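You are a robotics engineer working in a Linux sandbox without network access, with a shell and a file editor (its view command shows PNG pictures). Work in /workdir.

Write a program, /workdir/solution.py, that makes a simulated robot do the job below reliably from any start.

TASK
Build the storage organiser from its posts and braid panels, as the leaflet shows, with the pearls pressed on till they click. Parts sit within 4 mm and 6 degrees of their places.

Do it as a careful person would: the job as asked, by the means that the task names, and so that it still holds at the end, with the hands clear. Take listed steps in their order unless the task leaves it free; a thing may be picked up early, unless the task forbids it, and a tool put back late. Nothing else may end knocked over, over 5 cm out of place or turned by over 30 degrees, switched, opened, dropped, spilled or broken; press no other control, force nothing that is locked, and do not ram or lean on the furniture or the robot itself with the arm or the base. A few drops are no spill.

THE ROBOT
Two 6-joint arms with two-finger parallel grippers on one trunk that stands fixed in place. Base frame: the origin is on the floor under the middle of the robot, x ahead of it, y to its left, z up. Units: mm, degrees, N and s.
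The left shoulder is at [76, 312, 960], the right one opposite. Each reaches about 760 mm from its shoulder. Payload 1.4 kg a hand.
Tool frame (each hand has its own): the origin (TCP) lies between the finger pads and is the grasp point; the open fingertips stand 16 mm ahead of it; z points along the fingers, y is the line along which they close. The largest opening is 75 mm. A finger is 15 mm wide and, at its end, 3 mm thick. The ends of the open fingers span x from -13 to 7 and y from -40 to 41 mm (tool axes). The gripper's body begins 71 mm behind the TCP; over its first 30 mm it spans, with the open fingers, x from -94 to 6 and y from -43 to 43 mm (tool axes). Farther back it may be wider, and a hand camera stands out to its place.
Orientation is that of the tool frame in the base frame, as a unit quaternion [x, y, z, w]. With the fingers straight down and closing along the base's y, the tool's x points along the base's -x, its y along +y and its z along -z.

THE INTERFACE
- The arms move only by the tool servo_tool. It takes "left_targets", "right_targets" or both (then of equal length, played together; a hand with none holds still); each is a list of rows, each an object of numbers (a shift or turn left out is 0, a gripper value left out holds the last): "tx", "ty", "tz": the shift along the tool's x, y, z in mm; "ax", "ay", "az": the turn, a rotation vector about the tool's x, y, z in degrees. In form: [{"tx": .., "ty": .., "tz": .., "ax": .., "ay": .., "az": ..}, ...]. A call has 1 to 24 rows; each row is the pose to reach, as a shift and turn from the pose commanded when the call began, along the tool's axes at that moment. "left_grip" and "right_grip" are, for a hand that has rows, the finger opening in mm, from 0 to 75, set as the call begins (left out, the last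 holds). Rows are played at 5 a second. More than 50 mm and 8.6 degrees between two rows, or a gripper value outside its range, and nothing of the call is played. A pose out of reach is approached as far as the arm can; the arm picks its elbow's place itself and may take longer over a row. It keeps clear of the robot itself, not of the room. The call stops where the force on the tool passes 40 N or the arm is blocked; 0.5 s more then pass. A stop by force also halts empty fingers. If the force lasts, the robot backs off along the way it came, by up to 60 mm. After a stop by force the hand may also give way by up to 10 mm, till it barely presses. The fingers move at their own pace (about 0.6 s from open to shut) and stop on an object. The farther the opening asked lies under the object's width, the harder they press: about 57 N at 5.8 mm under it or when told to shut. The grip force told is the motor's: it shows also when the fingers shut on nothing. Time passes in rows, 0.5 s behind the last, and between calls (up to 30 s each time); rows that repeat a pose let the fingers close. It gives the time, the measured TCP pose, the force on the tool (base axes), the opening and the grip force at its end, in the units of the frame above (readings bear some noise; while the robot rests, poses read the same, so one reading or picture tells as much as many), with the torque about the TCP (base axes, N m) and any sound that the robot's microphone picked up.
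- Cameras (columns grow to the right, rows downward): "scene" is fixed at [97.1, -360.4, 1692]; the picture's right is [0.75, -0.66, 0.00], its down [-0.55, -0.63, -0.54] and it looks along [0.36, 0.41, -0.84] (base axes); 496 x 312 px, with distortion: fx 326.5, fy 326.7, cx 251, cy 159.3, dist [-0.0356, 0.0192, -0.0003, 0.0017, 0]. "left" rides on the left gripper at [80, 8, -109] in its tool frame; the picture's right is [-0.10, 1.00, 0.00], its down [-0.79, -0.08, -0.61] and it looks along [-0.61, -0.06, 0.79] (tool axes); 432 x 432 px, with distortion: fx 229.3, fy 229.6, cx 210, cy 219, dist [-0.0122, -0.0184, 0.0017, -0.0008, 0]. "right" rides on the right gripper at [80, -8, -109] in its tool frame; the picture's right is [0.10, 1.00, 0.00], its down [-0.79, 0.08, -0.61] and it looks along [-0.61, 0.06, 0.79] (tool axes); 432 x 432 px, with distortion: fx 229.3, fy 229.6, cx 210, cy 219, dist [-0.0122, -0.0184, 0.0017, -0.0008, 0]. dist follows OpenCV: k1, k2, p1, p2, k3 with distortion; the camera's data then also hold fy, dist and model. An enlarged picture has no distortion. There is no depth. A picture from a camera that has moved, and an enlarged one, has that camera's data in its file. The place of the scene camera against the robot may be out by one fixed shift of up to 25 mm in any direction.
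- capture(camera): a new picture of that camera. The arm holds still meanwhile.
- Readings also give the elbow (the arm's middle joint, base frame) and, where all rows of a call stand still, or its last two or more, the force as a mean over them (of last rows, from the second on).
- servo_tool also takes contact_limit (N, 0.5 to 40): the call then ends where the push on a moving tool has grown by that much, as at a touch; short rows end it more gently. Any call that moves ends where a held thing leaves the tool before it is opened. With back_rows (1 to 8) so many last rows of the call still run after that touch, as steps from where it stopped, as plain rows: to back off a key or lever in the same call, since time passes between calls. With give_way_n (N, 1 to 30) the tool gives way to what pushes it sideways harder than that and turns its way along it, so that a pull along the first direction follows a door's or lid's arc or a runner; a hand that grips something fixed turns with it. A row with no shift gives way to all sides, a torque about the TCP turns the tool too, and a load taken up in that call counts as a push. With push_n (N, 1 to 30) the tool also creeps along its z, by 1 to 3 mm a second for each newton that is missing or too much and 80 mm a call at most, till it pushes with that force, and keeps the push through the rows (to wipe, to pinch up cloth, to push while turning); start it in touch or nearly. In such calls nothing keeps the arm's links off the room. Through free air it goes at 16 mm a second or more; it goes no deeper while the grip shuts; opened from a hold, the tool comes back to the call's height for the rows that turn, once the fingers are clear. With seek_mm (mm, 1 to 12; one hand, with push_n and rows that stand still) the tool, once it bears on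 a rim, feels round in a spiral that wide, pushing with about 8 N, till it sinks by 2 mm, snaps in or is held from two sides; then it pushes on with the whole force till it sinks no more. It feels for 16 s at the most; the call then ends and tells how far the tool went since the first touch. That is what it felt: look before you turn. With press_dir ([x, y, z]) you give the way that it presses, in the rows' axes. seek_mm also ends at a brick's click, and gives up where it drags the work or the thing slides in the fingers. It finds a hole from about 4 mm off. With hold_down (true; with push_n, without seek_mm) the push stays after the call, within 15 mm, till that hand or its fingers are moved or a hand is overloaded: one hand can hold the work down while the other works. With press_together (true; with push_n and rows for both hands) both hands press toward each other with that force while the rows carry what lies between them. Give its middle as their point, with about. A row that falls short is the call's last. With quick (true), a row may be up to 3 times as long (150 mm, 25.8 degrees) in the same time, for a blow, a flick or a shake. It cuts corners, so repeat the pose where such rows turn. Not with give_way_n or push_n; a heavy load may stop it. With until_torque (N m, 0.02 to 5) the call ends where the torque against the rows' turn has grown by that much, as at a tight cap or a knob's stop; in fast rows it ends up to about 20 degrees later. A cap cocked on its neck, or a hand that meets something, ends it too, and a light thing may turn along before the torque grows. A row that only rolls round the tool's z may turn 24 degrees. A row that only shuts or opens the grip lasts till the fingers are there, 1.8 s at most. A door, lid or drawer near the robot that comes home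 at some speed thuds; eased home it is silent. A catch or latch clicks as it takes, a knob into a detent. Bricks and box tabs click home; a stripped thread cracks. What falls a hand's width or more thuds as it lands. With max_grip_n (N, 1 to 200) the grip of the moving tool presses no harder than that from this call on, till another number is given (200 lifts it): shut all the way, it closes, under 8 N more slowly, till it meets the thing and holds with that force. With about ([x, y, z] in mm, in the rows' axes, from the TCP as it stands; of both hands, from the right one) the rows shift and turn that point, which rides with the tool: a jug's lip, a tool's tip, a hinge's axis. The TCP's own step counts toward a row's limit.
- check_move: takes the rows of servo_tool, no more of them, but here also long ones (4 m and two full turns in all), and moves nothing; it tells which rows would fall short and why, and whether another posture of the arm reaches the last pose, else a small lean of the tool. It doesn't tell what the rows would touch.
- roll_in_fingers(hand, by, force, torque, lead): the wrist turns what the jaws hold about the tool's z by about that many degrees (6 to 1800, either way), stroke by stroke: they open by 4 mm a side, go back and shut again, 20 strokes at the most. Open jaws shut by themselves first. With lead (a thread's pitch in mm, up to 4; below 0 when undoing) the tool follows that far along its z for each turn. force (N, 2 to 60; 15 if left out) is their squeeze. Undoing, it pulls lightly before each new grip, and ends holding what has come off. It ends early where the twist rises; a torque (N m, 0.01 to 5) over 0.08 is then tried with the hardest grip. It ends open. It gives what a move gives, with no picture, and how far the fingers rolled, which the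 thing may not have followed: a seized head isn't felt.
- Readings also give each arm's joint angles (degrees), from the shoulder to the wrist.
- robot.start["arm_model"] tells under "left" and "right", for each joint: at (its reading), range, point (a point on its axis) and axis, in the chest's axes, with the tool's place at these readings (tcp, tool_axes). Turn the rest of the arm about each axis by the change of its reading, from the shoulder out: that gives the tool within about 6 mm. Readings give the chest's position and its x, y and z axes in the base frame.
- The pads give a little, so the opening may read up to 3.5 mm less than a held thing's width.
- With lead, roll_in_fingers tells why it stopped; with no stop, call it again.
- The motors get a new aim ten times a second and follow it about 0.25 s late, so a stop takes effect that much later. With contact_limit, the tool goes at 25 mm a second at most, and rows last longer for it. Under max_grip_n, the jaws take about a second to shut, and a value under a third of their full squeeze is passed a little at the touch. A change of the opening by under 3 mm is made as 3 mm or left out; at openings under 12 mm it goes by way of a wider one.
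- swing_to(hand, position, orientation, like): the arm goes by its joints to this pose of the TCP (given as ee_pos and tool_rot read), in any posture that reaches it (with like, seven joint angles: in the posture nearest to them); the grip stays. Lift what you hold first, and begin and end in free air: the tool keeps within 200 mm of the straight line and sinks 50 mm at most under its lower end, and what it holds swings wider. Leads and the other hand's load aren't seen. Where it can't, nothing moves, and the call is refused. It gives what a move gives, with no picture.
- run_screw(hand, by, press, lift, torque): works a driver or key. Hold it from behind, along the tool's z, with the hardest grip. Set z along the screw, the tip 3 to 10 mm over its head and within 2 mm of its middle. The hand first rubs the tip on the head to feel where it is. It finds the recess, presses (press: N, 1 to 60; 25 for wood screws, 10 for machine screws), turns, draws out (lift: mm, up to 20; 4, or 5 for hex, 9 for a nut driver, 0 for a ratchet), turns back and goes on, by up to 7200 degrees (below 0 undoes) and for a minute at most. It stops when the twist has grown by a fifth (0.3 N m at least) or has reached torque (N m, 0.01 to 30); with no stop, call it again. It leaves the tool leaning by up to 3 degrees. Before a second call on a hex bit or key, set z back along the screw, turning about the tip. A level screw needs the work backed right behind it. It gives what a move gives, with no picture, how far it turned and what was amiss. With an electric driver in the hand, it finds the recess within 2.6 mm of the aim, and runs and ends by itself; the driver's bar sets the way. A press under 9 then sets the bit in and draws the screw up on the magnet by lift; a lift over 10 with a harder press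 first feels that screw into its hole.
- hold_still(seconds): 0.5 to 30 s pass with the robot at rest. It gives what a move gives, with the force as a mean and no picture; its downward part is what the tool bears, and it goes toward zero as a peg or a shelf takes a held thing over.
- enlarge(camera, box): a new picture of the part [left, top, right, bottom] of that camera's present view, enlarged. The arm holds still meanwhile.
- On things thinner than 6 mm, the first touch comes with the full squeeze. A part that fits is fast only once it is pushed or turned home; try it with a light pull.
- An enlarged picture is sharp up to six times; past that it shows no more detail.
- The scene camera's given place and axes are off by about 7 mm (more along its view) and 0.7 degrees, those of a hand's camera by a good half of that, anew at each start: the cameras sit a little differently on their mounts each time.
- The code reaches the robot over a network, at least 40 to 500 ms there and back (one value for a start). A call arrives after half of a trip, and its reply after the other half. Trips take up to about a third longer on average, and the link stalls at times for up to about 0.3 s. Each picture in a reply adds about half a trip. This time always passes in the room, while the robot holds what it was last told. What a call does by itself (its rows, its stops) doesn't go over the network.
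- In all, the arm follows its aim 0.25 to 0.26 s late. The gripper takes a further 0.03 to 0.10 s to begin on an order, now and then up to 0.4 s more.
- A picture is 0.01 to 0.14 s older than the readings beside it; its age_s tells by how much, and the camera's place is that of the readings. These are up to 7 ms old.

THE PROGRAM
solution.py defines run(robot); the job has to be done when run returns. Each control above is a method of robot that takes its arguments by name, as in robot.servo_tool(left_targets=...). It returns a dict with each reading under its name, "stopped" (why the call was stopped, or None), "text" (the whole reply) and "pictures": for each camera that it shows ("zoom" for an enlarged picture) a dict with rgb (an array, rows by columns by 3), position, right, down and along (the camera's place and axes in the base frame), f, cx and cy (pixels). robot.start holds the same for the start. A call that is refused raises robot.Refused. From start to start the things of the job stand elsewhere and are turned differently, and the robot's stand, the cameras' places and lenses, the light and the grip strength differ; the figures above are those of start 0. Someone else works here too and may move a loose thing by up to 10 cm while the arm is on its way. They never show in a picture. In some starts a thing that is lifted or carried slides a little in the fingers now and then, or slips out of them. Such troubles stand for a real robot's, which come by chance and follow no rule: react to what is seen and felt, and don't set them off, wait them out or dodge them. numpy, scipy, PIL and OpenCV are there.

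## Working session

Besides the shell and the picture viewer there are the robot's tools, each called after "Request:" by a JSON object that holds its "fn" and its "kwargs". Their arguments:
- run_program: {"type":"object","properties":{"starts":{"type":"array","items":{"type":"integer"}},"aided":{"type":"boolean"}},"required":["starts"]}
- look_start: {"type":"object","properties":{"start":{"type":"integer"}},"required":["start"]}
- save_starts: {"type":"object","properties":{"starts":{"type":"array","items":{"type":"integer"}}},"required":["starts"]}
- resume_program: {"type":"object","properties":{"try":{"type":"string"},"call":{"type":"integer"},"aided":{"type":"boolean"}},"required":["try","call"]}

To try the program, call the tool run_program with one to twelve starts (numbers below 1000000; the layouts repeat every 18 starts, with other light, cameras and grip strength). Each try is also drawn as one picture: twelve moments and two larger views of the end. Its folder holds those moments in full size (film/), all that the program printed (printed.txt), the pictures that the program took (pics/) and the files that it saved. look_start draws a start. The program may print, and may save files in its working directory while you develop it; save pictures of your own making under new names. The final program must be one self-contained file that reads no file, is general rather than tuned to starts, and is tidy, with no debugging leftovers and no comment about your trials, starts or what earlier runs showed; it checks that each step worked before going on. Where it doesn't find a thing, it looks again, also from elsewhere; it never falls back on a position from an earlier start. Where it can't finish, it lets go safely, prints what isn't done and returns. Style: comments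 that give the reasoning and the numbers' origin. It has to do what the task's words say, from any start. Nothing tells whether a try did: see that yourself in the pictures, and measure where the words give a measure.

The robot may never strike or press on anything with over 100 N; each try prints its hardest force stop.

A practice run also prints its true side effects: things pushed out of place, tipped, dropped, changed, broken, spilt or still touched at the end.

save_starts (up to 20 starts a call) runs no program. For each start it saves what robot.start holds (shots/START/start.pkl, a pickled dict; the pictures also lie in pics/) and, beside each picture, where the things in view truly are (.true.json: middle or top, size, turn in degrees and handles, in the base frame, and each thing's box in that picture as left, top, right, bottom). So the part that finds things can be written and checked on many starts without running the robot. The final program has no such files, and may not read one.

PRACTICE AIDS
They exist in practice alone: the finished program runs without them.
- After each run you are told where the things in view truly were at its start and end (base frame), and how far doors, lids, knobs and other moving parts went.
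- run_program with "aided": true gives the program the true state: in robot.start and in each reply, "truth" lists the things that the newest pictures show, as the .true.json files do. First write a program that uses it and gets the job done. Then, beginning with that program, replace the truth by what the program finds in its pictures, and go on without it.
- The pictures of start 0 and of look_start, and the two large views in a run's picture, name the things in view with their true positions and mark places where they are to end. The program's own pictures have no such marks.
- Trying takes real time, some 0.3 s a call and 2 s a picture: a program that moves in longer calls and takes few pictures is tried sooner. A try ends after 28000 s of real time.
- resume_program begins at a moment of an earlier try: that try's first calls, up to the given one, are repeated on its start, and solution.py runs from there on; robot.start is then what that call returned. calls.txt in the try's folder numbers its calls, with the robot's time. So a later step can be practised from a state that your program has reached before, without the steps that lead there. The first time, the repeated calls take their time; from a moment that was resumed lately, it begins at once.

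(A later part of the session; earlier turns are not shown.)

```bash
cd /workdir && cat src/h_job.py | sed -n 1,520p
```

```text
# ---------------------------------------------------------------- the job


class Place:
    """Where a part belongs, in the base's frame; it fits there at every multiple of period."""

    def __init__(self, kind, x, y, z, yaw, period):
        self.kind, self.frame, self.period, self.part = kind, flat(x, y, z, yaw), period, None


def leaflet():
    """The leaflet's steps in their order. Within a step the order is free."""
    half = PITCH / 2
    return [[Place("light post" if y else "dark post", x, y, 0, 0, 90) for x in (half, -half) for y in (-PITCH, 0, PITCH)],
            [Place("red panel", x, y, 0, 0, 180) for x in (half, -half) for y in (half, -half)],
            [Place("green panel", 0, y, 0, 90, 180) for y in (PITCH, -PITCH)],
            [Place("divider", 0, 0, 0, 90, 180)],
            [Place("pearl", x, y, POST_HEIGHT, 0, 15) for x in (half, -half) for y in (-PITCH, PITCH)]]


# Survey views of the left arm: the camera's place and what it looks at, both from the base's
# middle, and a swivel and lean that exercise the wrist. The right arm's are their mirror image.
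VIEWS = [((-250, 230, 310), (0, 0), 0, 0), ((-90, 300, 290), (0, 60), 0, 8), ((-260, -10, 260), (0, 60), 10, -8),
         ((-130, 110, 330), (0, 60), -25, 0), ((-270, 140, 215), (0, 40), 0, 10), ((-330, 260, 330), (-110, 250), 0, 0),
         ((-250, 430, 300), (-60, 240), 0, 0), ((-240, 100, 300), (-40, 290), 0, 0),
         ((-130, 280, 310), (60, 290), 0, 0), ((-110, 450, 280), (70, 270), 0, 0)]
WORK_SPOT = np.array([365.0, 20])    # with the base here, both arms reach its places with a hand that leans little
REACH = 740.0                        # level distance from a shoulder at which a steep hand still takes a part
MOST_SETBACKS, MOST_MOVES = 20, 8    # in all, and of one part, before the job is given up
POST_LEAN, POST_AIM = 13.0, 1.8      # so leaned, a tenon's corner that is aimed this far inside dips 2.3 mm into the hole


def on_board(base):
    return flat(*base[:2, 3], BASE_Z, yaw_of(base))


def leaned(hole, signs, inside, depth, lean):
    """A post that leans over one corner of its tenon, which lies so far inside the hole and so deep."""
    signs = np.r_[signs, 0]
    return (hole @ pose(signs * (TENON - inside) - depth * EZ, turn(lean * np.cross(EZ, signs)))
            @ pose(TENON_LENGTH * EZ - signs * TENON))


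class Stuck(Exception):
    """The job cannot go on."""


class Job:
    def __init__(self, robot):
        self.robot, self.calibration = robot, Calibration()
        self.arms = self.left, self.right = [Arm(robot, self.calibration, side) for side in (1, -1)]
        self.steps = leaflet()
        self.places = [place for step in self.steps for place in step]
        self.base = self.board = None
        self.fixtures, self.loose = [], []
        self.slide_to = None      # where the base has yet to be slid to
        self.carrying = None      # the arm, grasp and last step for the part in hand
        self.aim = None           # the arm at work and the pose that it is making for
        self.doubt = None         # a spot that has to be looked over
        self.setbacks = 0

    # ---- what is where

    def built(self):
        return [place.part for place in self.places if place.part]

    def bodies(self, *without):
        return [b for b in [self.base, *self.fixtures, *self.loose, *self.built()] if b not in without]

    def move_base(self, frame):
        """The base takes along what is built on it."""
        for part in self.built():
            part.pose = frame @ inv(self.base.pose) @ part.pose
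        self.base.pose = frame

    def other(self, arm):
        return self.right if arm is self.left else self.left

    def obstacles(self, arm):
        other = self.other(arm)
        load = [Body(other.held.shape, other.pose @ other.grasp)] if other.held else []
        return Obstacles(self.bodies() + [Body(shape, other.pose) for shape in HAND_BOXES] + load)

    def view_from(self, arm, tool):
        try:
            arm.swing(arm.joints_at(tool))
        except self.robot.Refused:
            return None
        arm.note(self.robot.hold_still(seconds=0.7))
        return arm.look()

    def calibrate(self):
        """Finds the base and looks at it from many sides, which shows each arm's errors."""
        calibration, pictures, close = self.calibration, [], []
        for arm in self.arms:
            arm.swing(arm.joints_at(arm.home))
        for arm in self.arms:
            own, mirror = [], np.array([1, arm.side, 1])
            for x, y, tilt in [(362, 100, 20), (330, 0, 10), (400, 200, 25), (420, 50, 30)]:
                picture = self.view_from(arm, pose((x, y * arm.side, 985), tool_axes(0, tilt)))
                if picture:
                    own.append(picture)
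                    if sight_plate(calibration, picture, BASE, spot_plate(picture, BASE, (-6, -3, 0, 3, 6)), 18):
                        break
            else:
                raise Trouble("the base is not to be found")
            for index, (eye, target, swivel, lean) in enumerate(VIEWS):
                if index < 4:
                    calibration.solve()
                middle = calibration.plate(BASE)[:3, 3]
                picture = self.view_from(arm, aimed(arm, middle + mirror * eye, middle + mirror * (*target, 0),
                                                    swivel * arm.side, lean * arm.side))
                if picture:
                    own.append(picture)
                    sight_plate(calibration, picture, BASE, calibration.plate(BASE), 18)
                    if index >= 5:
                        close += [arm.look(frame=[left, 0, left + 216, 216]) for left in (0, 216)]
            arm.swing(arm.joints_at(arm.home))
            calibration.find_mount(own)
            pictures += own
        calibration.solve(2)
        pictures = [calibration.place(picture) for picture in pictures]
        # The spare block is a second landmark, right among the loose parts.
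        for picture in pictures:
            if BLOCK in calibration.plates:
                break
            if picture.side > 0:
                sight_plate(calibration, picture, BLOCK, spot_plate(picture, BLOCK, (0,)), 12)
        if BLOCK in calibration.plates:
            calibration.sightings.pop()
            for picture in pictures:
                sight_plate(calibration, picture, BLOCK, calibration.plate(BLOCK), 6)
            calibration.solve(2)
            self.fixtures.append(Body(BLOCK, calibration.plate(BLOCK)))
        self.base = Body(BASE, calibration.plate(BASE))
        return [[calibration.place(picture) for picture in group] for group in (pictures, close)]

    def survey(self):
        self.fixtures = []
        whole, close = self.calibrate()
        base = self.base.pose
        board = outline(whole, BOARD, [flat(*base[:2, 3], BOARD_Z, yaw_of(base) + yaw) for yaw in (0, -3, 3)], grid(100, 10))
        if not board:
            raise Trouble("the work board is not to be found")
        # The leaflet leans back by 30 degrees on a low foot, somewhere behind the board.
        easel = outline(whole, LEAFLET, [board.pose @ flat(275, 0, -3, yaw) @ pose(rot=turn((0, 30, 0)))
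                                         for yaw in range(-18, 19, 6)], grid(70, 10, second_reach=220))
        board.pose, self.board = flat(*board.pose[:2, 3], BOARD_Z, yaw_of(board.pose)), board
        self.fixtures += [board, easel] if easel else [board]
        self.find(whole + close, apply(board.pose, grid(280, 4, second_reach=480) + 40 * EX))
        self.slide_to = self.work_pose()

    def table(self):
        """Level points on as much of the table as the arms reach; it runs on far to the left of the board, and behind it."""
        points = apply(self.board.pose, grid(312, 4, second_reach=600) + (88, 120, 0))
        return points[cdist(points[:, :2], [arm.shoulder[:2] for arm in self.arms]).min(1) < REACH]

    def missing(self):
        """The kinds of the parts whose whereabouts are not known."""
        kinds = [place.kind for place in self.places if not place.part]
        for part in self.loose + [arm.held for arm in self.arms if arm.held]:
            kinds.remove(part.kind)
        return kinds

    def find(self, pictures, area):
        plates = [body for body in self.bodies() if body.shape in (BOARD, BASE, BLOCK)]
        parts, stands = detect(pictures, self.missing(), area, plates, self.bodies(self.board), not self.carrying)
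        self.loose += parts
        self.fixtures += stands
        self.trace("found", None, [], [(p.kind, apply(p.pose, p.shape.centre).round().tolist(), int(lean_of(p.pose))) for p in parts], self.missing())
        return parts

    def views_of(self, arm, centre, azimuths):
        """A whole and an enlarged picture of a spot from each azimuth, counted from the shoulder; None is from above."""
        self.park(self.other(arm))
        back, pictures = unit((arm.shoulder - centre) * (1, 1, 0)), []
        for azimuth in azimuths:
            eye = 60 * back + 290 * EZ if azimuth is None else (190 - abs(azimuth) / 2) * turn((0, 0, azimuth)) @ back + 245 * EZ
            with contextlib.suppress(Trouble):      # the view from wherever the hand has got to will do
                self.go(arm, aimed(arm, centre + eye, centre), 75)
            pictures += [arm.look(), arm.look(centre, 250)]
        return pictures

    def look_round(self, centre, farther=True):
        """Looks at a spot from four sides, forgets the parts that have gone from there, and seeks the missing ones."""
        centre = np.r_[centre[:2], BOARD_Z]
        arm, other = sorted(self.arms, key=lambda arm: np.linalg.norm(centre - arm.shoulder) + 1000 * bool(arm.held))
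        pictures, by_base = self.views_of(arm, centre, (-55, 0, 55, None)), np.linalg.norm(self.base.pose[:3, 3] - centre) < 190
        if by_base:
            self.find_base(pictures[-2::-2])
        for part in list(self.loose):
            middle, before = apply(part.pose, part.shape.centre), part.pose
            clear = clearest(pictures, middle, self.bodies(part))
            if np.linalg.norm(middle - centre) < 160 and len(clear) > 3:
                search(clear[:3], part, [before], grid(9, 1.5), 1.5, self.bodies(part))
                if settle(clear, part, self.bodies(part), is_fallen(part)) < 0.45 - 0.07 * is_fallen(part):
                    self.trace("gone", clear[:2], [part], part.kind, middle)
                    self.loose.remove(part)
        distance = np.abs(self.table() - centre).max(1)
        self.find(pictures, self.table()[distance < 135])
        if by_base and self.missing() and not other.held:
            # Behind the organiser a part is hidden, or shows only its shaded side.
            more = self.views_of(arm, centre, (100, -100)) + self.views_of(other, centre, (-55, 0, 55))
            self.find(more, self.table()[distance < 135]) or self.find(pictures + more, self.table()[distance < 135])
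        # What shows only at the rim of the pictures is believed once it has been looked at in its turn.
        rumours = self.find(pictures, self.table()[(distance > 125) & (distance < 240)]) if farther else []
        self.loose = [part for part in self.loose if part not in rumours]
        for part in rumours:
            self.look_round(apply(part.pose, part.shape.centre), farther=False)

    def search_table(self):
        """Panels are sought from the side of their stands, the other parts from the other side."""
        way = -1 if SHAPES[self.missing()[0]] in FLAT else 1
        for y, x in itertools.product((550, 330, 110, -130, -330)[::way], (-90, 130)):
            if self.missing():
                self.look_round(apply(self.board.pose, (x, y, 0)))
        if self.missing():
            raise Stuck("not to be found: " + ", ".join(self.missing()))

    # ---- carrying

    def go(self, arm, tool, opening=None, make_way=True):
        """Travels to a pose, with the hand and what it holds clear of everything known."""
        points, other = hand_points(max(arm.width, opening or 0)), self.other(arm)
        if arm.held:
            points = np.r_[points, apply(arm.grasp, arm.held.shape.skin())]
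        if make_way and any(arms_gap(joints, other.joints, arm.side) < 110
                            for joints in np.linspace(arm.joints, arm.joints_at(tool), 6)[1:]):
            self.park(other)
        up, across, down = route(arm, tool, self.obstacles(arm), points)
        if up:
            arm.follow(up)
        if not arm.in_step:
            arm.swing(arm.joints)
        arm.follow(across, rest=1 if down else 3, grip=opening)
        if down:
            arm.follow(down, rest=2)
        arm.confirm(tool)

    def park(self, arm):
        if np.linalg.norm(arm.pose[:3, 3] - arm.home[:3, 3]) > 30:
            self.go(arm, arm.home, make_way=False)

    def refind(self, arm, part):
        """Looks closely at a part that is about to be taken; someone may have moved it."""
        bodies = [part, part.stand] if part.stand else [part]
        before, others = [body.pose for body in bodies], self.bodies(*bodies)
        for reach in (12, 22):
            picture = arm.look(apply(part.pose, part.shape.centre), 2 * np.linalg.norm(part.shape.half) + 2 * reach + 16)
            share, count = (locate_in_stand if part.stand else locate)([picture], part, reach, others)
            self.trace("refind", [picture], bodies, share, count, six_of(inv(before[0]) @ part.pose))
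            if share > 0.6 and count > 20:
                return
            for body, frame in zip(bodies, before):
                body.pose = frame
        raise Trouble("the %s is not where it was" % part.kind)

    def take(self, arm, part, grasp):
        middle = part.shape.centre
        offset = grasp.tool[:3, 3] - apply(part.pose, middle)
        self.aim = arm, grasp.tool
        self.go(arm, short_of(grasp.tool), grasp.opening)
        planned = part.pose
        self.refind(arm, part)
        swivel = 0 if part.shape is PEARL and is_upright(part) else turn_of(part.pose[:3, :3] @ planned[:3, :3].T)[2]
        tool = flat(*apply(part.pose, middle), swivel) @ pose(offset, grasp.tool[:3, :3])
        arm.line(tool, 10, rest=2)
        arm.confirm(tool)
        reached = arm.pose
        arm.fingers(0, max_grip_n=8 if grasp.skew else 200)
        # The pads give by about 1 mm; fingers that come in askew bear on their edges at first.
        if -3.5 < arm.width - grasp.width + 1 < 3.5 + 0.8 * grasp.skew:
            self.loose.remove(part)
            part.home = part.pose
            arm.held, arm.grasp = part, pose((inv(reached) @ tool)[:3, 3] * (1, 0, 1)) @ grasp.held
            if grasp.skew and part.stand:
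                self.ease_out(arm, reached)
                arm.fingers(0, max_grip_n=200)
            arm.line(raised(arm, reached, 25), 8)
            if grasp.skew and not part.stand:
                arm.fingers(0, max_grip_n=200)
        self.trace("took", None, [], part.kind, arm.width, six_of(inv(tool) @ reached))
        if arm.held and arm.width < 2:
            raise Trouble("the %s slipped from the fingers" % part.kind)
        if abs(arm.width - grasp.width + 1) > 3.5:
            if arm.held:
                arm.line(reached, 8)
                arm.held = None
                self.loose.append(part)
            arm.fingers(grasp.opening)
            arm.line(backed(reached, APPROACH), 10)
            raise Trouble("the fingers did not get the %s" % part.kind)
        part.stand = None

    def ease_out(self, arm, start):
        """A part that is held askew swings round as it leaves its stand, and for that moment it is loose.

        So the hand creeps past that height: the part then sinks no farther than onto the stand's top.
        """
        heights = np.r_[4, 8, np.arange(10.5, 21, 0.6)]
        try:
            arm.follow([arm.joints_at(shifted(start, height * EZ)) for height in heights], rest=3)
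        except Trouble:
            pass      # the swing may end the call; the width of the grip tells how things stand
        self.trace("eased", None, [], arm.width, six_of(inv(start) @ arm.pose), arm.reply["stopped"])

    def release(self, arm, spare=16):
        # Rows are relative, so their small errors add up; the next journey begins with a swing.
        part, arm.held, arm.in_step = arm.held, None, False
        part.pose = arm.pose @ arm.grasp
        arm.fingers(min(75, arm.width + spare))
        return part

    def landmarks(self):
        return [self.base] + [place.part for place in self.steps[0] if place.part]

    def base_fit(self, pictures, others, frame, sigma):
        """A fit of the base, which lies at frame within sigma, and of its posts, which have some play."""
        fit = Fit(pictures, others).tie(self.base, sigma, frame)
        for place in self.steps[0]:
            if place.part:
                quarters = round(yaw_of(inv(self.base.pose) @ place.part.pose) / 90)
                fit.tie(place.part, [0.4, 0.4, 0.2, 1, 1, 3], place.frame @ flat(0, 0, 0, 90 * quarters), to=self.base)
        return fit

    def find_base(self, pictures):
        """Makes sure where the base is; it is loose, and may have been shoved or moved."""
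        before, others = on_board(self.base.pose), self.built()
        for reach, step, turns in ((8, 2, (0, -3, 3)), (112, 4, range(-32, 33, 4))):
            matches = []
            for yaw in turns:
                self.move_base(before @ flat(0, 0, 0, yaw))
                shift, score = best_shift(pictures[:3], self.landmarks()[:1 if reach > 50 else None], grid(reach, step), step, others)
                matches.append((score, shifted(self.base.pose, shift)))
            self.move_base(max(matches, key=lambda match: match[0])[1])
            fit = self.base_fit(pictures, others, self.base.pose, [9, 9, 0.2, 0.1, 0.1, 5]).tie_hands(1.5, 0.3)
            share, count = fit.solve((4, 2.5, 1.5, 1)).borne_out(self.landmarks())
            self.trace("find base", pictures[:3], self.landmarks(), share, count, six_of(inv(before) @ self.base.pose))
            if share > 0.6 and count > 60:
                return True
        self.move_base(before)
        return False

    def inspect(self, arm, point, size, reach, watched=False, needed=8):
        """Measures the held part against the base and its posts, all in the same pictures.

        The base is then put where this posture sees it. If watched, the other hand looks too.
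        A small reach (mm) means that this has just been done, and only refines it.
        Returns the share of the edges of base and posts that the pictures bear out.
        """
        pictures = [a.look(point, size) for a in (arm, self.other(arm))[:1 + watched]]
        hands, part, before = [picture.hand for picture in pictures], arm.held, self.base.pose
        landmarks, others, slack = self.landmarks(), self.built() + hands, min(1, reach / 6)
        if part:
            part.pose = hands[0].pose @ arm.grasp
            others.append(part)
        shift = best_shift(pictures[:1], landmarks, across_sight(pictures[0], point, reach, 1), 1, others)[0]
        self.move_base(shifted(before, shift))
        fit = self.base_fit(pictures, others, on_board(before) if slack == 1 else before,
                            slack * np.array([4, 4, 1.2, 0.25, 0.25, 1]) * max(1, reach / 9))
        if watched:
            fit.tie(hands[1], [3, 3, 2, 0.3, 0.3, 0.3], shown=False)
            shift = best_shift(pictures[1:], landmarks, across_sight(pictures[1], point, 10, 1), 1, others)[0]
            hands[1].pose = shifted(hands[1].pose, -shift)
        if part:
            fit.solve((2, 1.2))
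            far = find_held(arm, pictures, reach, others)
            tie_held(fit, arm, hands[0], 4 if far else slack)
        fit.solve((2, 1.3, 0.8, 0.6))
        share, count = fit.borne_out(landmarks)
        self.trace("inspect", pictures, fit.shown, "%.2f %d" % (share, count), "%.2f %d" % fit.support.get(part, (0, 0)), six_of(inv(before) @ self.base.pose), six_of(inv(arm.grasp) @ inv(hands[0].pose) @ part.pose) if part else "")
        if count < needed or needed and share < 0.5 or part and fit.support[part][0] < 0.5:
            self.move_base(before)
            if reach < 15:
                return self.inspect(arm, point, 300, 16, watched, needed)
            raise Trouble("the base or the held part is not as expected")
        if part:
            arm.grasp = inv(hands[0].pose) @ part.pose
        for place in self.places[len(self.steps[0]):]:
            if place.part:
                place.part.pose = self.base.pose @ place.frame
        return share

    def watch(self, arm, target, depth):
        """One camera tells little along its line of sight, so the other hand's looks across that line.

        It leaves the working hand room to come down by depth.
        """
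        other, tools = self.other(arm), [shifted(arm.pose, -share * depth * EZ) for share in (0, 0.5, 1)]
        sight = target - apply(arm.pose, self.calibration.mount[arm.side][:3, 3])
        obstacles = Obstacles(self.bodies() + [Body(shape, tools[0]) for shape in HAND_BOXES[1:]])
        self.go(other, viewpoint(other, target, unit(np.cross(EZ, sight)), obstacles, list(map(arm.joints_at, tools))),
                75, make_way=False)

    def drag(self, arm, hole, goal):
        """Slides the base to goal by the gripped post, which stands in a hole."""
        start, grip = self.base.pose, inv(self.base.pose) @ arm.pose
        shift = goal[:3, 3] - start[:3, 3]
        # The base slides at about 5 N, which the soft joints must be led by.
        lead = arm.bias(hole, 3 * unit(shift) - 1.5 * EZ)
        path = arm.straight(arm.pose, goal @ grip, 5)
        for first in range(0, len(path), 4):
            leg = path[first:first + 4]
            arm.play([joints + lead for joints in leg] + [leg[-1] + lead])
            lead = np.clip(lead + 0.5 * (leg[-1] - arm.joints), -12, 12)
        arm.play([arm.joints + share * (arm.command - arm.joints) for share in (0.6, 0.3, 0, 0)])
        moved = arm.pose @ inv(grip)
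        self.move_base(on_board(moved))

    # ---- posts

    def post_goals(self, places):
        def goals(grasp):
            # Pressing down shoves the foot away from under the wrist, so that side's corner goes first.
            wrist = apply(inv(grasp.held), WRIST)[:2]
            for place, yaw, signs in itertools.product(places, range(0, 360, 90), CORNERS):
                if (wrist * signs).max() < 25:
                    hole = self.base.pose @ place.frame @ flat(0, 0, 0, yaw)
                    poses = [leaned(hole, signs, POST_AIM, 0, POST_LEAN), hole, shifted(hole, 35 * EZ)]
                    yield (place, yaw, signs), [p @ inv(grasp.held) for p in poses], 2 * places.index(place)
        return goals

    def insert_post(self, arm, place, yaw, signs):
        """Neither tenon nor hole is chamfered, and the play is 1 mm, so the post goes in corner first."""
        corner = np.r_[TENON * np.array(signs), -TENON_LENGTH]

        def hole():
            return self.base.pose @ place.frame @ flat(0, 0, 0, yaw)

        def tool(inside, depth, lean):
            return leaned(hole(), signs, inside, depth, lean) @ inv(arm.grasp)

        def tip():
            return apply(arm.grasp, [corner])

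        def where():
            return (TENON - apply(inv(hole()) @ arm.pose, tip()[0]) * (*signs, 1)) - TENON * EZ

        def depth():
            return where()[2]

        def lower(to):
            arm.play([arm.command + arm.dip(hole()[:3, 3], to - depth())] * 3)

        def wrist_push(sideways, down):
            return arm.bias(hole()[:3, 3], hole()[:3, :3] @ (*(sideways * np.array(signs)), -down)) * WRIST_ONLY

        self.go(arm, tool(POST_AIM, -16, POST_LEAN))
        steep, watched = np.hypot(*apply(inv(arm.grasp), WRIST)[:2]) > 100, False
        for attempt in range(4):
            if (steep or attempt) and not watched:
                self.watch(arm, apply(hole(), 10 * EZ), 30)
                watched = True
            for gap, size, reach in ((7, 220, 7), (4, 70, 2))[attempt == 2:]:
                arm.poise(tool(POST_AIM, 0, POST_LEAN), tip(), gap, 2.5)
                self.inspect(arm, apply(hole(), 8 * EZ), size, reach, watched)
            if np.abs(arm.misses(tool(POST_AIM, 0, POST_LEAN), tip())[0, :2]).max() > 1:
                arm.poise(tool(POST_AIM, 0, POST_LEAN), tip(), 3, 1)
            log = [where()]  #D
            # The corner dips in without bearing on the rim, where friction would hold it.
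            lower(1.9)
            log += [where(), arm.force[2]]  #D
            if depth() < 1.2:
                lower(1.9)
                log += [where()]  #D
            # The soft wrist draws it into the hole's corner, and keeps it there while the post is set upright.
            push = wrist_push(1.5, 1.7)
            arm.play([np.where(WRIST_ONLY, arm.joints + share * push, arm.command) for share in (0.5, 1, 1)])
            log += ["side", where()]  #D
            lower(4.5)
            log += ["down", where(), arm.force[2]]  #D
            if depth() > 1.5:
                push = wrist_push(1, 1.7)
                arm.play([arm.joints_at(tool(0, 4.5 + 2.5 * t, POST_LEAN * (1 - t))) + push
                          for t in (0.15, 0.3, 0.45, 0.6, 0.8, 1, 1)])
                log += ["up", where()]  #D
            if depth() > 3.5:
                push = wrist_push(0, 4)
                arm.play([arm.joints_at(tool(0, d, 0)) + push for d in (9, 12, 15, 15.5, 15.5)])
                log += ["home", where(), arm.force[2]]  #D
            self.trace("post", None, [], apply(inv(arm.grasp), WRIST)[:2] * signs, *log)
            if depth() > 9.5:
                return self.fitted(arm, place, yaw, watched)
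            arm.line(shifted(arm.pose, (12 + depth()) * EZ), 6)
        raise Trouble("the post does not go into its hole")

    def fitted(self, arm, place, yaw, watched=False):
        """Lets go of a part that is home, and draws the hand away. A post is looked at first."""
        part, frame = arm.held, place.frame @ flat(0, 0, 0, yaw)
        arm.relax()
        if place in self.steps[0]:
            self.inspect(arm, apply(self.base.pose @ frame, 30 * EZ), 200, 3, watched, needed=0)
            error = six_of(inv(self.base.pose @ frame) @ part.pose)
            self.trace("seated", None, [], error)
            if np.abs(error[:3]).max() > 3.5 or np.abs(error[3:]).max() > 8:
                raise Trouble("the %s does not sit in its place" % part.kind)
        self.release(arm)
        part.pose, place.part = self.base.pose @ frame, part
        arm.line(backed(arm.pose, APPROACH), 12)

    # ---- panels

    def post_near(self, point):
        return min((place.part for place in self.steps[0] if place.part),
                   key=lambda post: np.linalg.norm(post.pose[:3, 3] - point))

    def mouth(self, place):
        """Where a panel's foot meets the grooves of its two posts, which have some play."""
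        frame, ends = self.base.pose @ place.frame, []
        for sign in (-1, 1):
            post = self.post_near(apply(frame, (0, sign * PITCH / 2, 0))).pose
            inward = min(np.r_[post[:3, :2].T, -post[:3, :2].T], key=lambda axis: sign * axis @ frame[:3, 1])
            ends.append(apply(post, POST_HEIGHT * EZ) + (CORE + 1) * inward)
        along = ends[1] - ends[0]
        return flat(*np.mean(ends, 0), np.degrees(np.arctan2(-along[0], along[1])))

    def panel_goals(self, places):
        def goals(grasp):
            for place, yaw in itertools.product(places, (0, 180)):
                tool = self.base.pose @ place.frame @ flat(0, 0, 0, yaw) @ inv(grasp.held)
```

```bash
cd /workdir && cat src/h_job.py | sed -n 520,990p
```

```text
                tool = self.base.pose @ place.frame @ flat(0, 0, 0, yaw) @ inv(grasp.held)
                yield (place, yaw), [shifted(tool, height * EZ) for height in (0, 40, POST_HEIGHT + 22)], 40 * places.index(place)
        return goals

    def insert_panel(self, arm, place, yaw):
        """The grooves catch a panel from about 1.5 mm off, so it is set over them to 0.6 mm."""
        ends = np.array([(0, -PANEL_HALF, 0), (0, PANEL_HALF, 0)])

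        def tool(height):
            return shifted(self.mouth(place), height * EZ) @ flat(0, 0, 0, yaw) @ inv(arm.grasp)

        def heights():
            return apply(inv(self.mouth(place)) @ arm.pose @ arm.grasp, ends)[:, 2]

        def look(reach, height=8, size=150):
            return self.inspect(arm, apply(self.mouth(place), height * EZ), size, reach, watched=True)

        # It is first looked at well over the posts, in case it has slid down in the fingers.
        self.go(arm, raised(arm, tool(22), 13))
        self.watch(arm, self.mouth(place)[:3, 3], 100)
        if look(9, 30, 190) < 0.7:      # a good fit has 0.8; with less, the base may have been turned
            self.find_base([hand.look() for hand in self.arms])
            look(9, 30, 190)
        if min(arm.room(tool(height)) for height in (8, -POST_HEIGHT)) < -1.5:
            raise Trouble("as it sits in the fingers, the %s does not reach its place" % place.kind)
        for attempt in range(6):
            arm.poise(tool(0), apply(arm.grasp, ends), 6, 1)
            look(3)
            if np.abs(arm.misses(tool(0), apply(arm.grasp, ends))[:, :2]).max() > 0.6:
                arm.poise(tool(0), apply(arm.grasp, ends), 6, 0.6)
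            miss = arm.misses(tool(0), apply(arm.grasp, ends))  #D
            arm.play([arm.command + arm.dip(self.mouth(place)[:3, 3], heights().min() + 3.5)] * 3)
            h1 = heights()  #D
            if heights().max() < -0.5:
                arm.line(tool(-8), 2, rest=1)
                h2 = heights()  #D
                look(3)
                self.trace("panel", None, [], miss[:, :2].ravel(), h1, h2, heights())
                if heights().max() < -4:
                    break
            self.trace("panel failed", None, [], miss[:, :2].ravel(), h1)
            arm.line(shifted(arm.pose, (14 - heights().min()) * EZ), 5)
        else:
            raise Trouble("the %s does not go into its grooves" % place.kind)
        arm.line(tool(-POST_HEIGHT - 1.5), 7, rest=2)
        self.trace("panel home", None, [], heights(), arm.force)
        if heights().max() > 3 - POST_HEIGHT:
            look(9, -25, 190)
            arm.line(tool(-POST_HEIGHT - 3), 7, rest=2)
        if heights().max() > 8 - POST_HEIGHT:
            raise Trouble("the %s sticks in its grooves" % place.kind)
        self.fitted(arm, place, yaw)

    def passing_goals(self, giver, shape, places):
        """A flat part that is not held by its top, or is out of its place's reach, is passed to the other hand."""
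        taker, obstacles, takings = self.other(giver), Obstacles(self.bodies()), []
        for (*hold, cost), tilt in itertools.product(face_holds(np.eye(4), shape, (0, 2)), range(-31, 54, 14)):
            taking = Grasp(*hold, tilt, 0, 0, cost)
            taking.opening = 36
            # From a hold that leads nowhere, such as the divider's foot, the part can still be passed back.
            cost = choose_goal(taker, taking, self.panel_goals(places), obstacles)
            taking.cost += cost if taking.goal else 100 + abs(tilt - 18) / 3
            takings.append(taking)
        takings.sort(key=lambda taking: taking.cost)

        def goals(grasp):
            found = ((meeting(giver, grasp, taker, taking, obstacles), taking) for taking in takings)
            for tool, taking in itertools.islice((pair for pair in found if pair[0] is not None), 1 + len(giver.failed_at)):
                yield (tool, taking), [tool], taking.cost
        return goals

    def hand_over(self, giver, tool, taking):
        taker, part = self.other(giver), giver.held
        self.go(giver, tool)
        tool = giver.pose @ giver.grasp @ taking.tool
        self.go(taker, backed(tool, 80), taking.opening, make_way=False)
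        taker.line(backed(tool, 45), 12, rest=2)  #D
        part.pose = giver.pose @ giver.grasp  #D
        self.trace("offer", [a.look(tool[:3, 3], 200) for a in (giver, taker)], [part], six_of(inv(backed(tool, 45)) @ taker.pose))
        taker.line(tool, 12, rest=2)
        reached = taker.pose
        self.trace("meet", [a.look(tool[:3, 3], 200) for a in (giver, taker)], [part], six_of(inv(tool) @ taker.pose))
        taker.fingers(0, max_grip_n=200)
        self.trace("passed", None, [], giver.width, taker.width, six_of(inv(reached) @ taker.pose))
        if abs(taker.width - 5) > 3.5:
            taker.fingers(taking.opening)
            taker.line(backed(tool, 80), 15)
            raise Trouble("the %s hand did not get the %s" % (taker.name, part.kind))
        taker.held, taker.grasp = self.release(giver, 14), pose((inv(reached) @ tool)[:3, 3] * (1, 0, 1)) @ taking.held
        self.carrying = taker, taking, self.insert_panel
        giver.line(backed(giver.pose, 80), 15)
        part.moves += 1
        if not taking.goal:
            self.rethink()

    # ---- pearls

    def pearl_goals(self, places):
        def goals(grasp):
            # A steep hand would have to press with its soft wrist.
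            if -grasp.held[2, 2] > np.cos(np.radians(38)):
                for place, yaw in itertools.product(places, range(0, 360, 30)):
                    tool = self.base.pose @ place.frame @ flat(0, 0, 0, yaw) @ inv(grasp.held)
                    lever = tool[:2, :3] @ WRIST
                    yield (place, yaw), [tool, shifted(tool, 30 * EZ)], np.hypot(*lever) / 10 + 3 * places.index(place)
        return goals

    def press_pearl(self, arm, place, yaw):
        """The socket finds the stud from about 2.5 mm off, and clicks on under 10 to 20 N."""
        post = self.post_near(apply(self.base.pose, place.frame[:3, 3]))

        def seat(height):
            return apply(post.pose, (POST_HEIGHT + height) * EZ)

        def tool(height):
            return flat(*seat(height), yaw_of(self.base.pose) + yaw) @ inv(arm.grasp)

        def height():
            return apply(inv(post.pose) @ arm.pose, arm.grasp[:3, 3])[2] - POST_HEIGHT

        self.go(arm, tool(25))
        self.inspect(arm, seat(10), 200, 8)
        arm.heard = ""
        for attempt in range(6):
            if attempt == 1:
                self.watch(arm, seat(10), 30)
                self.inspect(arm, seat(15), 160, 8, watched=True)
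            arm.poise(tool(STUD_HEIGHT), [arm.grasp[:3, 3]], 5, 1.5)
            self.inspect(arm, seat(10), 90, 2.5, watched=attempt > 0)
            if np.abs(arm.misses(tool(STUD_HEIGHT), [arm.grasp[:3, 3]])[0, :2]).max() > 0.9:
                arm.poise(tool(STUD_HEIGHT), [arm.grasp[:3, 3]], 5, 0.9)
            self.trace("pearl over", None, [], arm.misses(tool(STUD_HEIGHT), [arm.grasp[:3, 3]])[0], height())
            arm.play([arm.command + arm.dip(seat(0), height() - 4.5)] * 3)
            arm.line(tool(0), 2, rest=1)
            self.trace("pearl down", None, [], height(), arm.force)
            for force in (9, 15, 21, 28, 36) if height() < 4 else ():
                # The wrist is led by a little less, as its friction helps it hold.
                arm.play([arm.joints_at(tool(0)) + arm.bias(seat(0), -force * EZ) * (1, 1, 1, 0.8, 0.8, 0.8)] * 4)
                self.trace("press", None, [], force, height(), arm.force, arm.heard)
                if "snap" in arm.heard:
                    arm.play([arm.joints_at(tool(0))] * 3)
                    return self.fitted(arm, place, yaw)
            arm.line(tool(22), 5)
        raise Trouble("the pearl does not click on")

    # ---- setting parts aside

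    def free_spots(self, arm, part):
        """A few places on the board with room round them, at a handy distance from an arm's shoulder, and their costs."""
        spots = apply(self.board.pose, grid(135, 15, second_reach=405))
        room = Obstacles(self.bodies(part, self.board) + self.way()).distances(spots + 5 * EZ)
        cost = (np.abs(np.hypot(*(spots[:, :2] - arm.shoulder[:2]).T) - 380) / 10
                + np.maximum(75 - room, 0) / 2 + np.maximum(320 - spots[:, 0], 0) / 4)
        cost[room < 27] = np.inf
        chosen = []
        while len(chosen) < 7 and cost.min() < np.inf:
            chosen.append((spots[cost.argmin()], cost.min()))
            cost[np.linalg.norm(spots - chosen[-1][0], axis=1) < 55] = np.inf
        return chosen

    def standing_goals(self, arm, part):
        """A pearl rights itself from a lean of 30 degrees; up to 14 are used."""
        spots = self.free_spots(arm, part)

        def goals(grasp):
            closing = grasp.held[1, :3]
            for lean in (0, 7, -7, 14, -14):
                frame = pose(COLLAR_RADIUS * np.sin(np.radians(abs(lean))) * EZ, turn(lean * closing))
                if abs(closing[2]) < 0.2 and (frame @ inv(grasp.held))[2, 2] < -0.55:
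                    for (spot, cost), yaw in itertools.product(spots, range(0, 360, 30)):
                        rest = flat(*spot, yaw)
                        tool = rest @ frame @ inv(grasp.held)
                        yield (rest @ frame, rest), [tool, backed(tool, 35)], cost + abs(lean)
        return goals

    def handy_goals(self, arm, part):
        """The part rests as it did, but nearer. If it lies, then so that a hand that leans back can take it."""
        obstacles, middle, rests = Obstacles(self.bodies(part)), apply(part.home, part.shape.centre), []
        things = Obstacles(self.bodies(part, self.board) + self.way())
        start = shifted(part.home, (np.abs(part.home[2, :3]) @ part.shape.half) * EZ - middle)
        # If it has been put in a handy spot already, then it is its place that this arm cannot reach.
        relay = part.moves and lean_of(start) < 30 and np.linalg.norm((middle - arm.shoulder)[:2]) < 460
        for (spot, cost), yaw in itertools.product(self.free_spots(self.other(arm) if relay else arm, part), range(0, 360, 20)):
            rest = flat(*spot, yaw) @ start
            body = apply(rest, part.shape.skin())
            if things.distances(body).min() < 10 or (np.abs(apply(inv(self.board.pose), body))[:, :2] > BOARD.half[:2]).any():
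                continue
            if lean_of(rest) > 30:
                tool = pose(apply(rest, 0.65 * part.shape.height * EZ),
                            tool_axes(np.degrees(np.arctan2(rest[1, 2], rest[0, 2])), -35))
                tools = [backed(tool, distance) for distance in (6, APPROACH)]
                cost += reach_cost(arm, tools) + gap_cost(obstacles.hand_gap(arm, tools, 40))
            if cost < np.inf:
                rests.append((rest, cost))

        def goals(grasp):
            for rest, cost in rests:
                tool = rest @ inv(grasp.held)
                yield (rest, rest), [tool, backed(tool, 35)], cost
        return goals

    def set_down(self, arm, goal, rest):
        tool = goal @ inv(arm.grasp)
        self.go(arm, shifted(tool, 20 * EZ))
        arm.line(shifted(tool, -1.5 * EZ), 4, rest=2)
        self.trace("set", None, [], six_of(inv(tool) @ arm.pose), arm.force)
        arm.play([arm.joints] * 3)      # if it still pressed, the hand would drop onto the board as it opens
        part = self.release(arm, 24)
        part.pose = shifted(rest, (part.pose[:3, 3] - goal[:3, 3]) * (1, 1, 0))
        self.loose.append(part)
        arm.line(backed(arm.pose, APPROACH), 10)

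    def abandon(self, arm):
        """Lowers the held part onto a free spot, however it hangs, and lets go; it will have to be sought anew."""
        spot = min(self.free_spots(arm, arm.held), key=lambda entry: entry[1], default=[arm.held.home[:3, 3]])[0]
        outward = spot - arm.shoulder
        tool = pose(spot, tool_axes(np.degrees(np.arctan2(outward[1], outward[0])), 18))
        lowest = apply(tool, np.r_[hand_points(arm.width), apply(arm.grasp, arm.held.shape.skin())])[:, 2].min()
        rest = shifted(tool, (BOARD_Z + 1 - lowest) * EZ) @ arm.grasp
        self.set_down(arm, rest, rest)
        self.loose.pop()
        self.doubt = spot

    # ---- bringing the base within reach

    def work_pose(self):
        """The pose nearest to WORK_SPOT that the base can slide to, staying on the board and off the fixtures."""
        fixtures = Obstacles([body for body in self.fixtures if body is not self.board])
        rim = grid(BASE.half[0], 10, second_reach=BASE.half[1])

        def free(shift):
            end = apply(self.base.pose, rim) + shift
            # The corner posts, on which the pearls are pressed, stay over the board.
            return ((np.abs(apply(inv(self.board.pose), end)[:, :2]) < BOARD.half[:2] + 6).all()
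                    and all(fixtures.distances(end - share * shift - 8 * EZ).min() > 10 for share in (0, 0.25, 0.5, 0.75)))

        def cost(shift):
            return np.linalg.norm((self.base.pose[:2, 3] + shift[:2] - WORK_SPOT) * (1, 0.7)) + 0.2 * abs(shift[1])

        shift = next(filter(free, sorted(grid(200, 5, second_reach=35), key=cost)), np.zeros(3))
        return shifted(self.base.pose, shift) if cost(np.zeros(3)) > cost(shift) + 35 else None

    def way(self):
        """The room that the base still has to pass through."""
        if self.slide_to is None:
            return []
        shift = self.slide_to[:3, 3] - self.base.pose[:3, 3]
        return [Body(BASE, shifted(self.base.pose, share * shift)) for share in (0, 0.5, 1)]

    def slide_base(self, post):
        """Takes hold of a post that stands in the base, and draws the base along by it."""
        shift = self.slide_to[:3, 3] - self.base.pose[:3, 3]

        def goals(grasp):
            yield (), [shifted(grasp.tool, shift)], 10 * grasp.skew
        plans = [(arm, plan(arm, post, goals, Obstacles(self.bodies(post)))) for arm in self.arms]
        arm, grasp = min(plans, key=lambda entry: entry[1].cost + 10 * (entry[0] is self.right) if entry[1] else np.inf)
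        if grasp:
            self.aim = arm, grasp.tool
            self.go(arm, short_of(grasp.tool), grasp.opening)
            self.inspect(arm, post.pose[:3, 3], 220, 8)
            arm.line(post.pose @ inv(grasp.held), 10, rest=2)
            arm.fingers(0, max_grip_n=200)
            self.drag(arm, post.pose[:3, 3], shifted(self.base.pose, shift))
            arm.fingers(grasp.opening)
            arm.line(backed(arm.pose, APPROACH), 12)
            self.slide_to, self.aim = None, (arm, arm.pose)
            self.inspect(arm, post.pose[:3, 3], 260, 20)
        self.slide_to = None

    # ---- what to do next

    def ways(self, arm, part, places):
        """What can be done with a part, the most direct first: the goals, the last step and a cost."""
        places = [place for place in places if place.kind == part.kind]
        if part.shape in FLAT:
            yield self.panel_goals(places), self.insert_panel, 0
            yield self.passing_goals(arm, part.shape, places), self.hand_over, 90
            return
        if part.shape is not PEARL:
            yield self.post_goals(places), self.insert_post, 0
        elif places and lean_of(part.home) < 30:
            yield self.pearl_goals(places), self.press_pearl, 0
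        else:
            yield self.standing_goals(arm, part), self.set_down, 0
        # Other parts go first, as that may make room, but a lying post needs the base still bare.
        yield self.handy_goals(arm, part), self.set_down, 60 * (part.shape is PEARL or lean_of(part.home) < 30)

    def move_for(self, part, places):
        """The most direct way on for a part that is not too chancy, as cost, arm, grasp and last step."""
        arms = sorted(self.arms, key=lambda arm: np.linalg.norm(part.pose[:3, 3] - arm.shoulder))
        arms = [arm for arm in arms if np.linalg.norm(part.pose[:2, 3] - arm.shoulder[:2]) < REACH]
        best, part.home = (np.inf,), part.pose
        for options in zip(*(self.ways(arm, part, places) for arm in arms)):
            for arm, (goals, finish, extra) in zip(arms, options):
                grasp = plan(arm, part, goals, Obstacles(self.bodies(part)))
                if grasp and grasp.cost + extra < best[0]:
                    best = (grasp.cost + extra, arm, grasp, finish)
                if best[0] < (15 if part.shape in FLAT else 85) + 20 * part.moves:
                    return best
            if part.shape in FLAT and best[0] < 110:
                break
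        return best

    def choose(self, parts, places):
        """The next move toward having one of the parts in one of the places: cost, arm, grasp, last step and part."""
        def urgency(part):
            distance = min(np.linalg.norm(part.pose[:3, 3] - arm.shoulder) for arm in self.arms)
            # A fallen panel may be in the way. The panels' first place is the farthest, and gets the handiest.
            # Other parts that lie or stand far off need a steep hand, for which there is more room early on.
            if part.shape in FLAT:
                return distance - 1000 * is_fallen(part)
            return -distance - 300 * (is_upright(part) == (part.shape is PEARL))

        best = (np.inf,)
        for part in sorted(parts, key=urgency):
            move = self.move_for(part, places)
            if move[0] < best[0]:
                best = (*move, part)
            if best[0] < (np.inf if is_fallen(part) else 15 if part.shape in FLAT else 62):
                break
        return best

    def begin(self, move):
        if move[0] == np.inf or move[-1].moves > MOST_MOVES:
            raise Stuck("no grasp takes the next part on")
        cost, arm, grasp, finish, part = move
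        self.trace("PLAN", None, [], part.kind, apply(part.pose, part.shape.centre).round(), int(lean_of(part.pose)), arm.name, finish.__name__, "cost %d tilt %d skew %d" % (cost, lean_of(grasp.tool @ pose(rot=turn((180, 0, 0)))), grasp.skew), getattr(grasp.goal[0], "frame", grasp.goal[0])[:2, 3].round(), grasp.width)
        part.moves += 1
        self.carrying = arm, grasp, finish
        self.take(arm, part, grasp)

    def open_places(self):
        """The empty places of the first step that is not complete."""
        return next(filter(None, ([place for place in step if not place.part] for step in self.steps)), [])

    def securing_move(self, places):
        """A jolt sets a lying pearl rolling, so it is stood up early: at once near the board's rim, else after the posts."""
        early = places[0] in self.steps[0]
        pearls = [part for part in self.loose if part.shape is PEARL and not is_upright(part) and part.moves < 3
                  and (not early or 0 < min(BOARD.half[:2] - apply(inv(self.board.pose), part.pose[:3, 3])[:2] * (-1, 1)) < 45)]
        move = self.choose(pearls, [])
        return move if move[0] < (50 if early else 120) else None

    def step(self):
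        places = self.open_places()
        if any(arm.held for arm in self.arms):
            arm, grasp, finish = self.carrying
            self.aim = arm, grasp.goal_tool
            finish(arm, *grasp.goal)
        elif self.missing():
            self.search_table()
        elif move := self.securing_move(places):
            self.begin(move)
        elif self.slide_to is not None:
            anchor = min(self.steps[0], key=lambda place: np.hypot(*place.frame[:2, 3]) + place.frame[0, 3] / 9)
            way = Obstacles(self.way())
            blocking = [part for part in self.loose if part.shape not in FLAT
                        and way.distances(apply(part.pose, part.shape.skin())).min() < 14]
            if not anchor.part:
                parts = [part for part in self.loose if part.kind == anchor.kind]
                self.begin(self.choose([part for part in parts if part in blocking]
                                       or [part for part in parts if is_upright(part)] or parts, [anchor]))
            elif blocking:
                self.begin(self.choose(blocking, places))
            else:
                self.slide_base(anchor.part)
        else:
            self.begin(self.choose([part for part in self.loose if any(part.kind == place.kind for place in places)], places))

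    def rethink(self):
        """Chooses anew where the part in hand goes: the base may have moved, or that way have failed."""
        arm, grasp, _ = self.carrying
        grasp.held, best = arm.grasp, np.inf
        for goals, finish, extra in self.ways(arm, arm.held, self.open_places()):
            cost = extra + choose_goal(arm, grasp, goals, Obstacles(self.bodies()), best - extra)
            if cost < best:
                best, self.carrying = cost, (arm, grasp, finish)
        self.trace("rethink", None, [], best, self.carrying[2].__name__)
        if best == np.inf or arm.held.moves > MOST_MOVES:
            self.abandon(arm)
            raise Trouble("the part has to be taken anew")

    def recover(self):
        """After a mishap the place is looked over anew. A part that is still in the fingers is tried again."""
        reply = self.robot.hold_still(seconds=1)
        for arm in self.arms:
            arm.note(reply)
        for arm in self.arms:
            if arm.held and arm.width < 2:
                self.trace("LOST", None, [], arm.held.kind, arm.pose[:3, 3])
                arm.held, self.aim, self.doubt = None, None, apply(arm.pose @ arm.grasp, arm.held.shape.centre)
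        if self.aim:
            arm, tool = self.aim
            arm.failed_at.append(tool)
            self.aim, self.doubt = None, tool[:3, 3]
        if self.doubt is not None:
            self.look_round(self.doubt)
            self.doubt = None
        if any(arm.held for arm in self.arms):
            self.rethink()

    def review(self):
        """Looks at the finished organiser from both sides; returns the parts that it cannot confirm."""
        pictures, middle = [], apply(self.base.pose, 40 * EZ)
        for arm in self.arms:
            for eye in ((-170, 90, 230), (40, 260, 210)):
                self.go(arm, aimed(arm, middle + np.array(eye) * (1, arm.side, 1), middle), 75)
                pictures.append(arm.look(middle, 300))
            self.park(arm)
        self.find_base(pictures)
        doubtful = []
        for place in self.places:
            part, before = place.part, place.part.pose
            fit = Fit(pictures, self.bodies(part)).tie(part, [1, 1, 2, 1, 1, 2]).solve((3, 2, 1.2))
            self.trace("review", None, [], part.kind, "%.2f %d" % fit.support[part], part.pose[:3, 3] - apply(self.base.pose, place.frame[:3, 3]))
            if fit.support[part][0] < 0.35 or np.linalg.norm(part.pose[:3, 3] - before[:3, 3]) > 4:
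                doubtful.append(part.kind)
        self.trace("review", pictures, self.built())
        return doubtful

    def build(self):
        troubled = False
        while True:
            try:
                if troubled:
                    self.recover()
                troubled = False
                if not self.board:
                    self.survey()
                elif self.open_places():
                    self.step()
                else:
                    return self.review()
            except (Trouble, self.robot.Refused) as trouble:
                self.setbacks, troubled = self.setbacks + 1, True
                self.trace("TROUBLE", None, [], trouble)
                if self.setbacks > MOST_SETBACKS:
                    raise Stuck(str(trouble))

    def withdraw(self):
        """Puts back what a hand still holds, and takes both hands out of the way."""
        for arm in self.arms:
            try:
                if arm.held:
                    self.abandon(arm)
                self.park(arm)
            except (Trouble, self.robot.Refused) as trouble:
                print("the %s hand could not withdraw: %s" % (arm.name, trouble))


def run(robot):
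    job, doubtful = Job(robot), []
    try:
        doubtful = job.build()
    except Stuck as reason:
        print("stopped:", reason)
    if job.board:
        job.withdraw()
    undone = [place.kind for place in job.places if not place.part]
    print("not in place: " + ", ".join(undone) if undone else "all parts are fitted")
    if doubtful:
        print("the last look could not confirm: " + ", ".join(doubtful))
```

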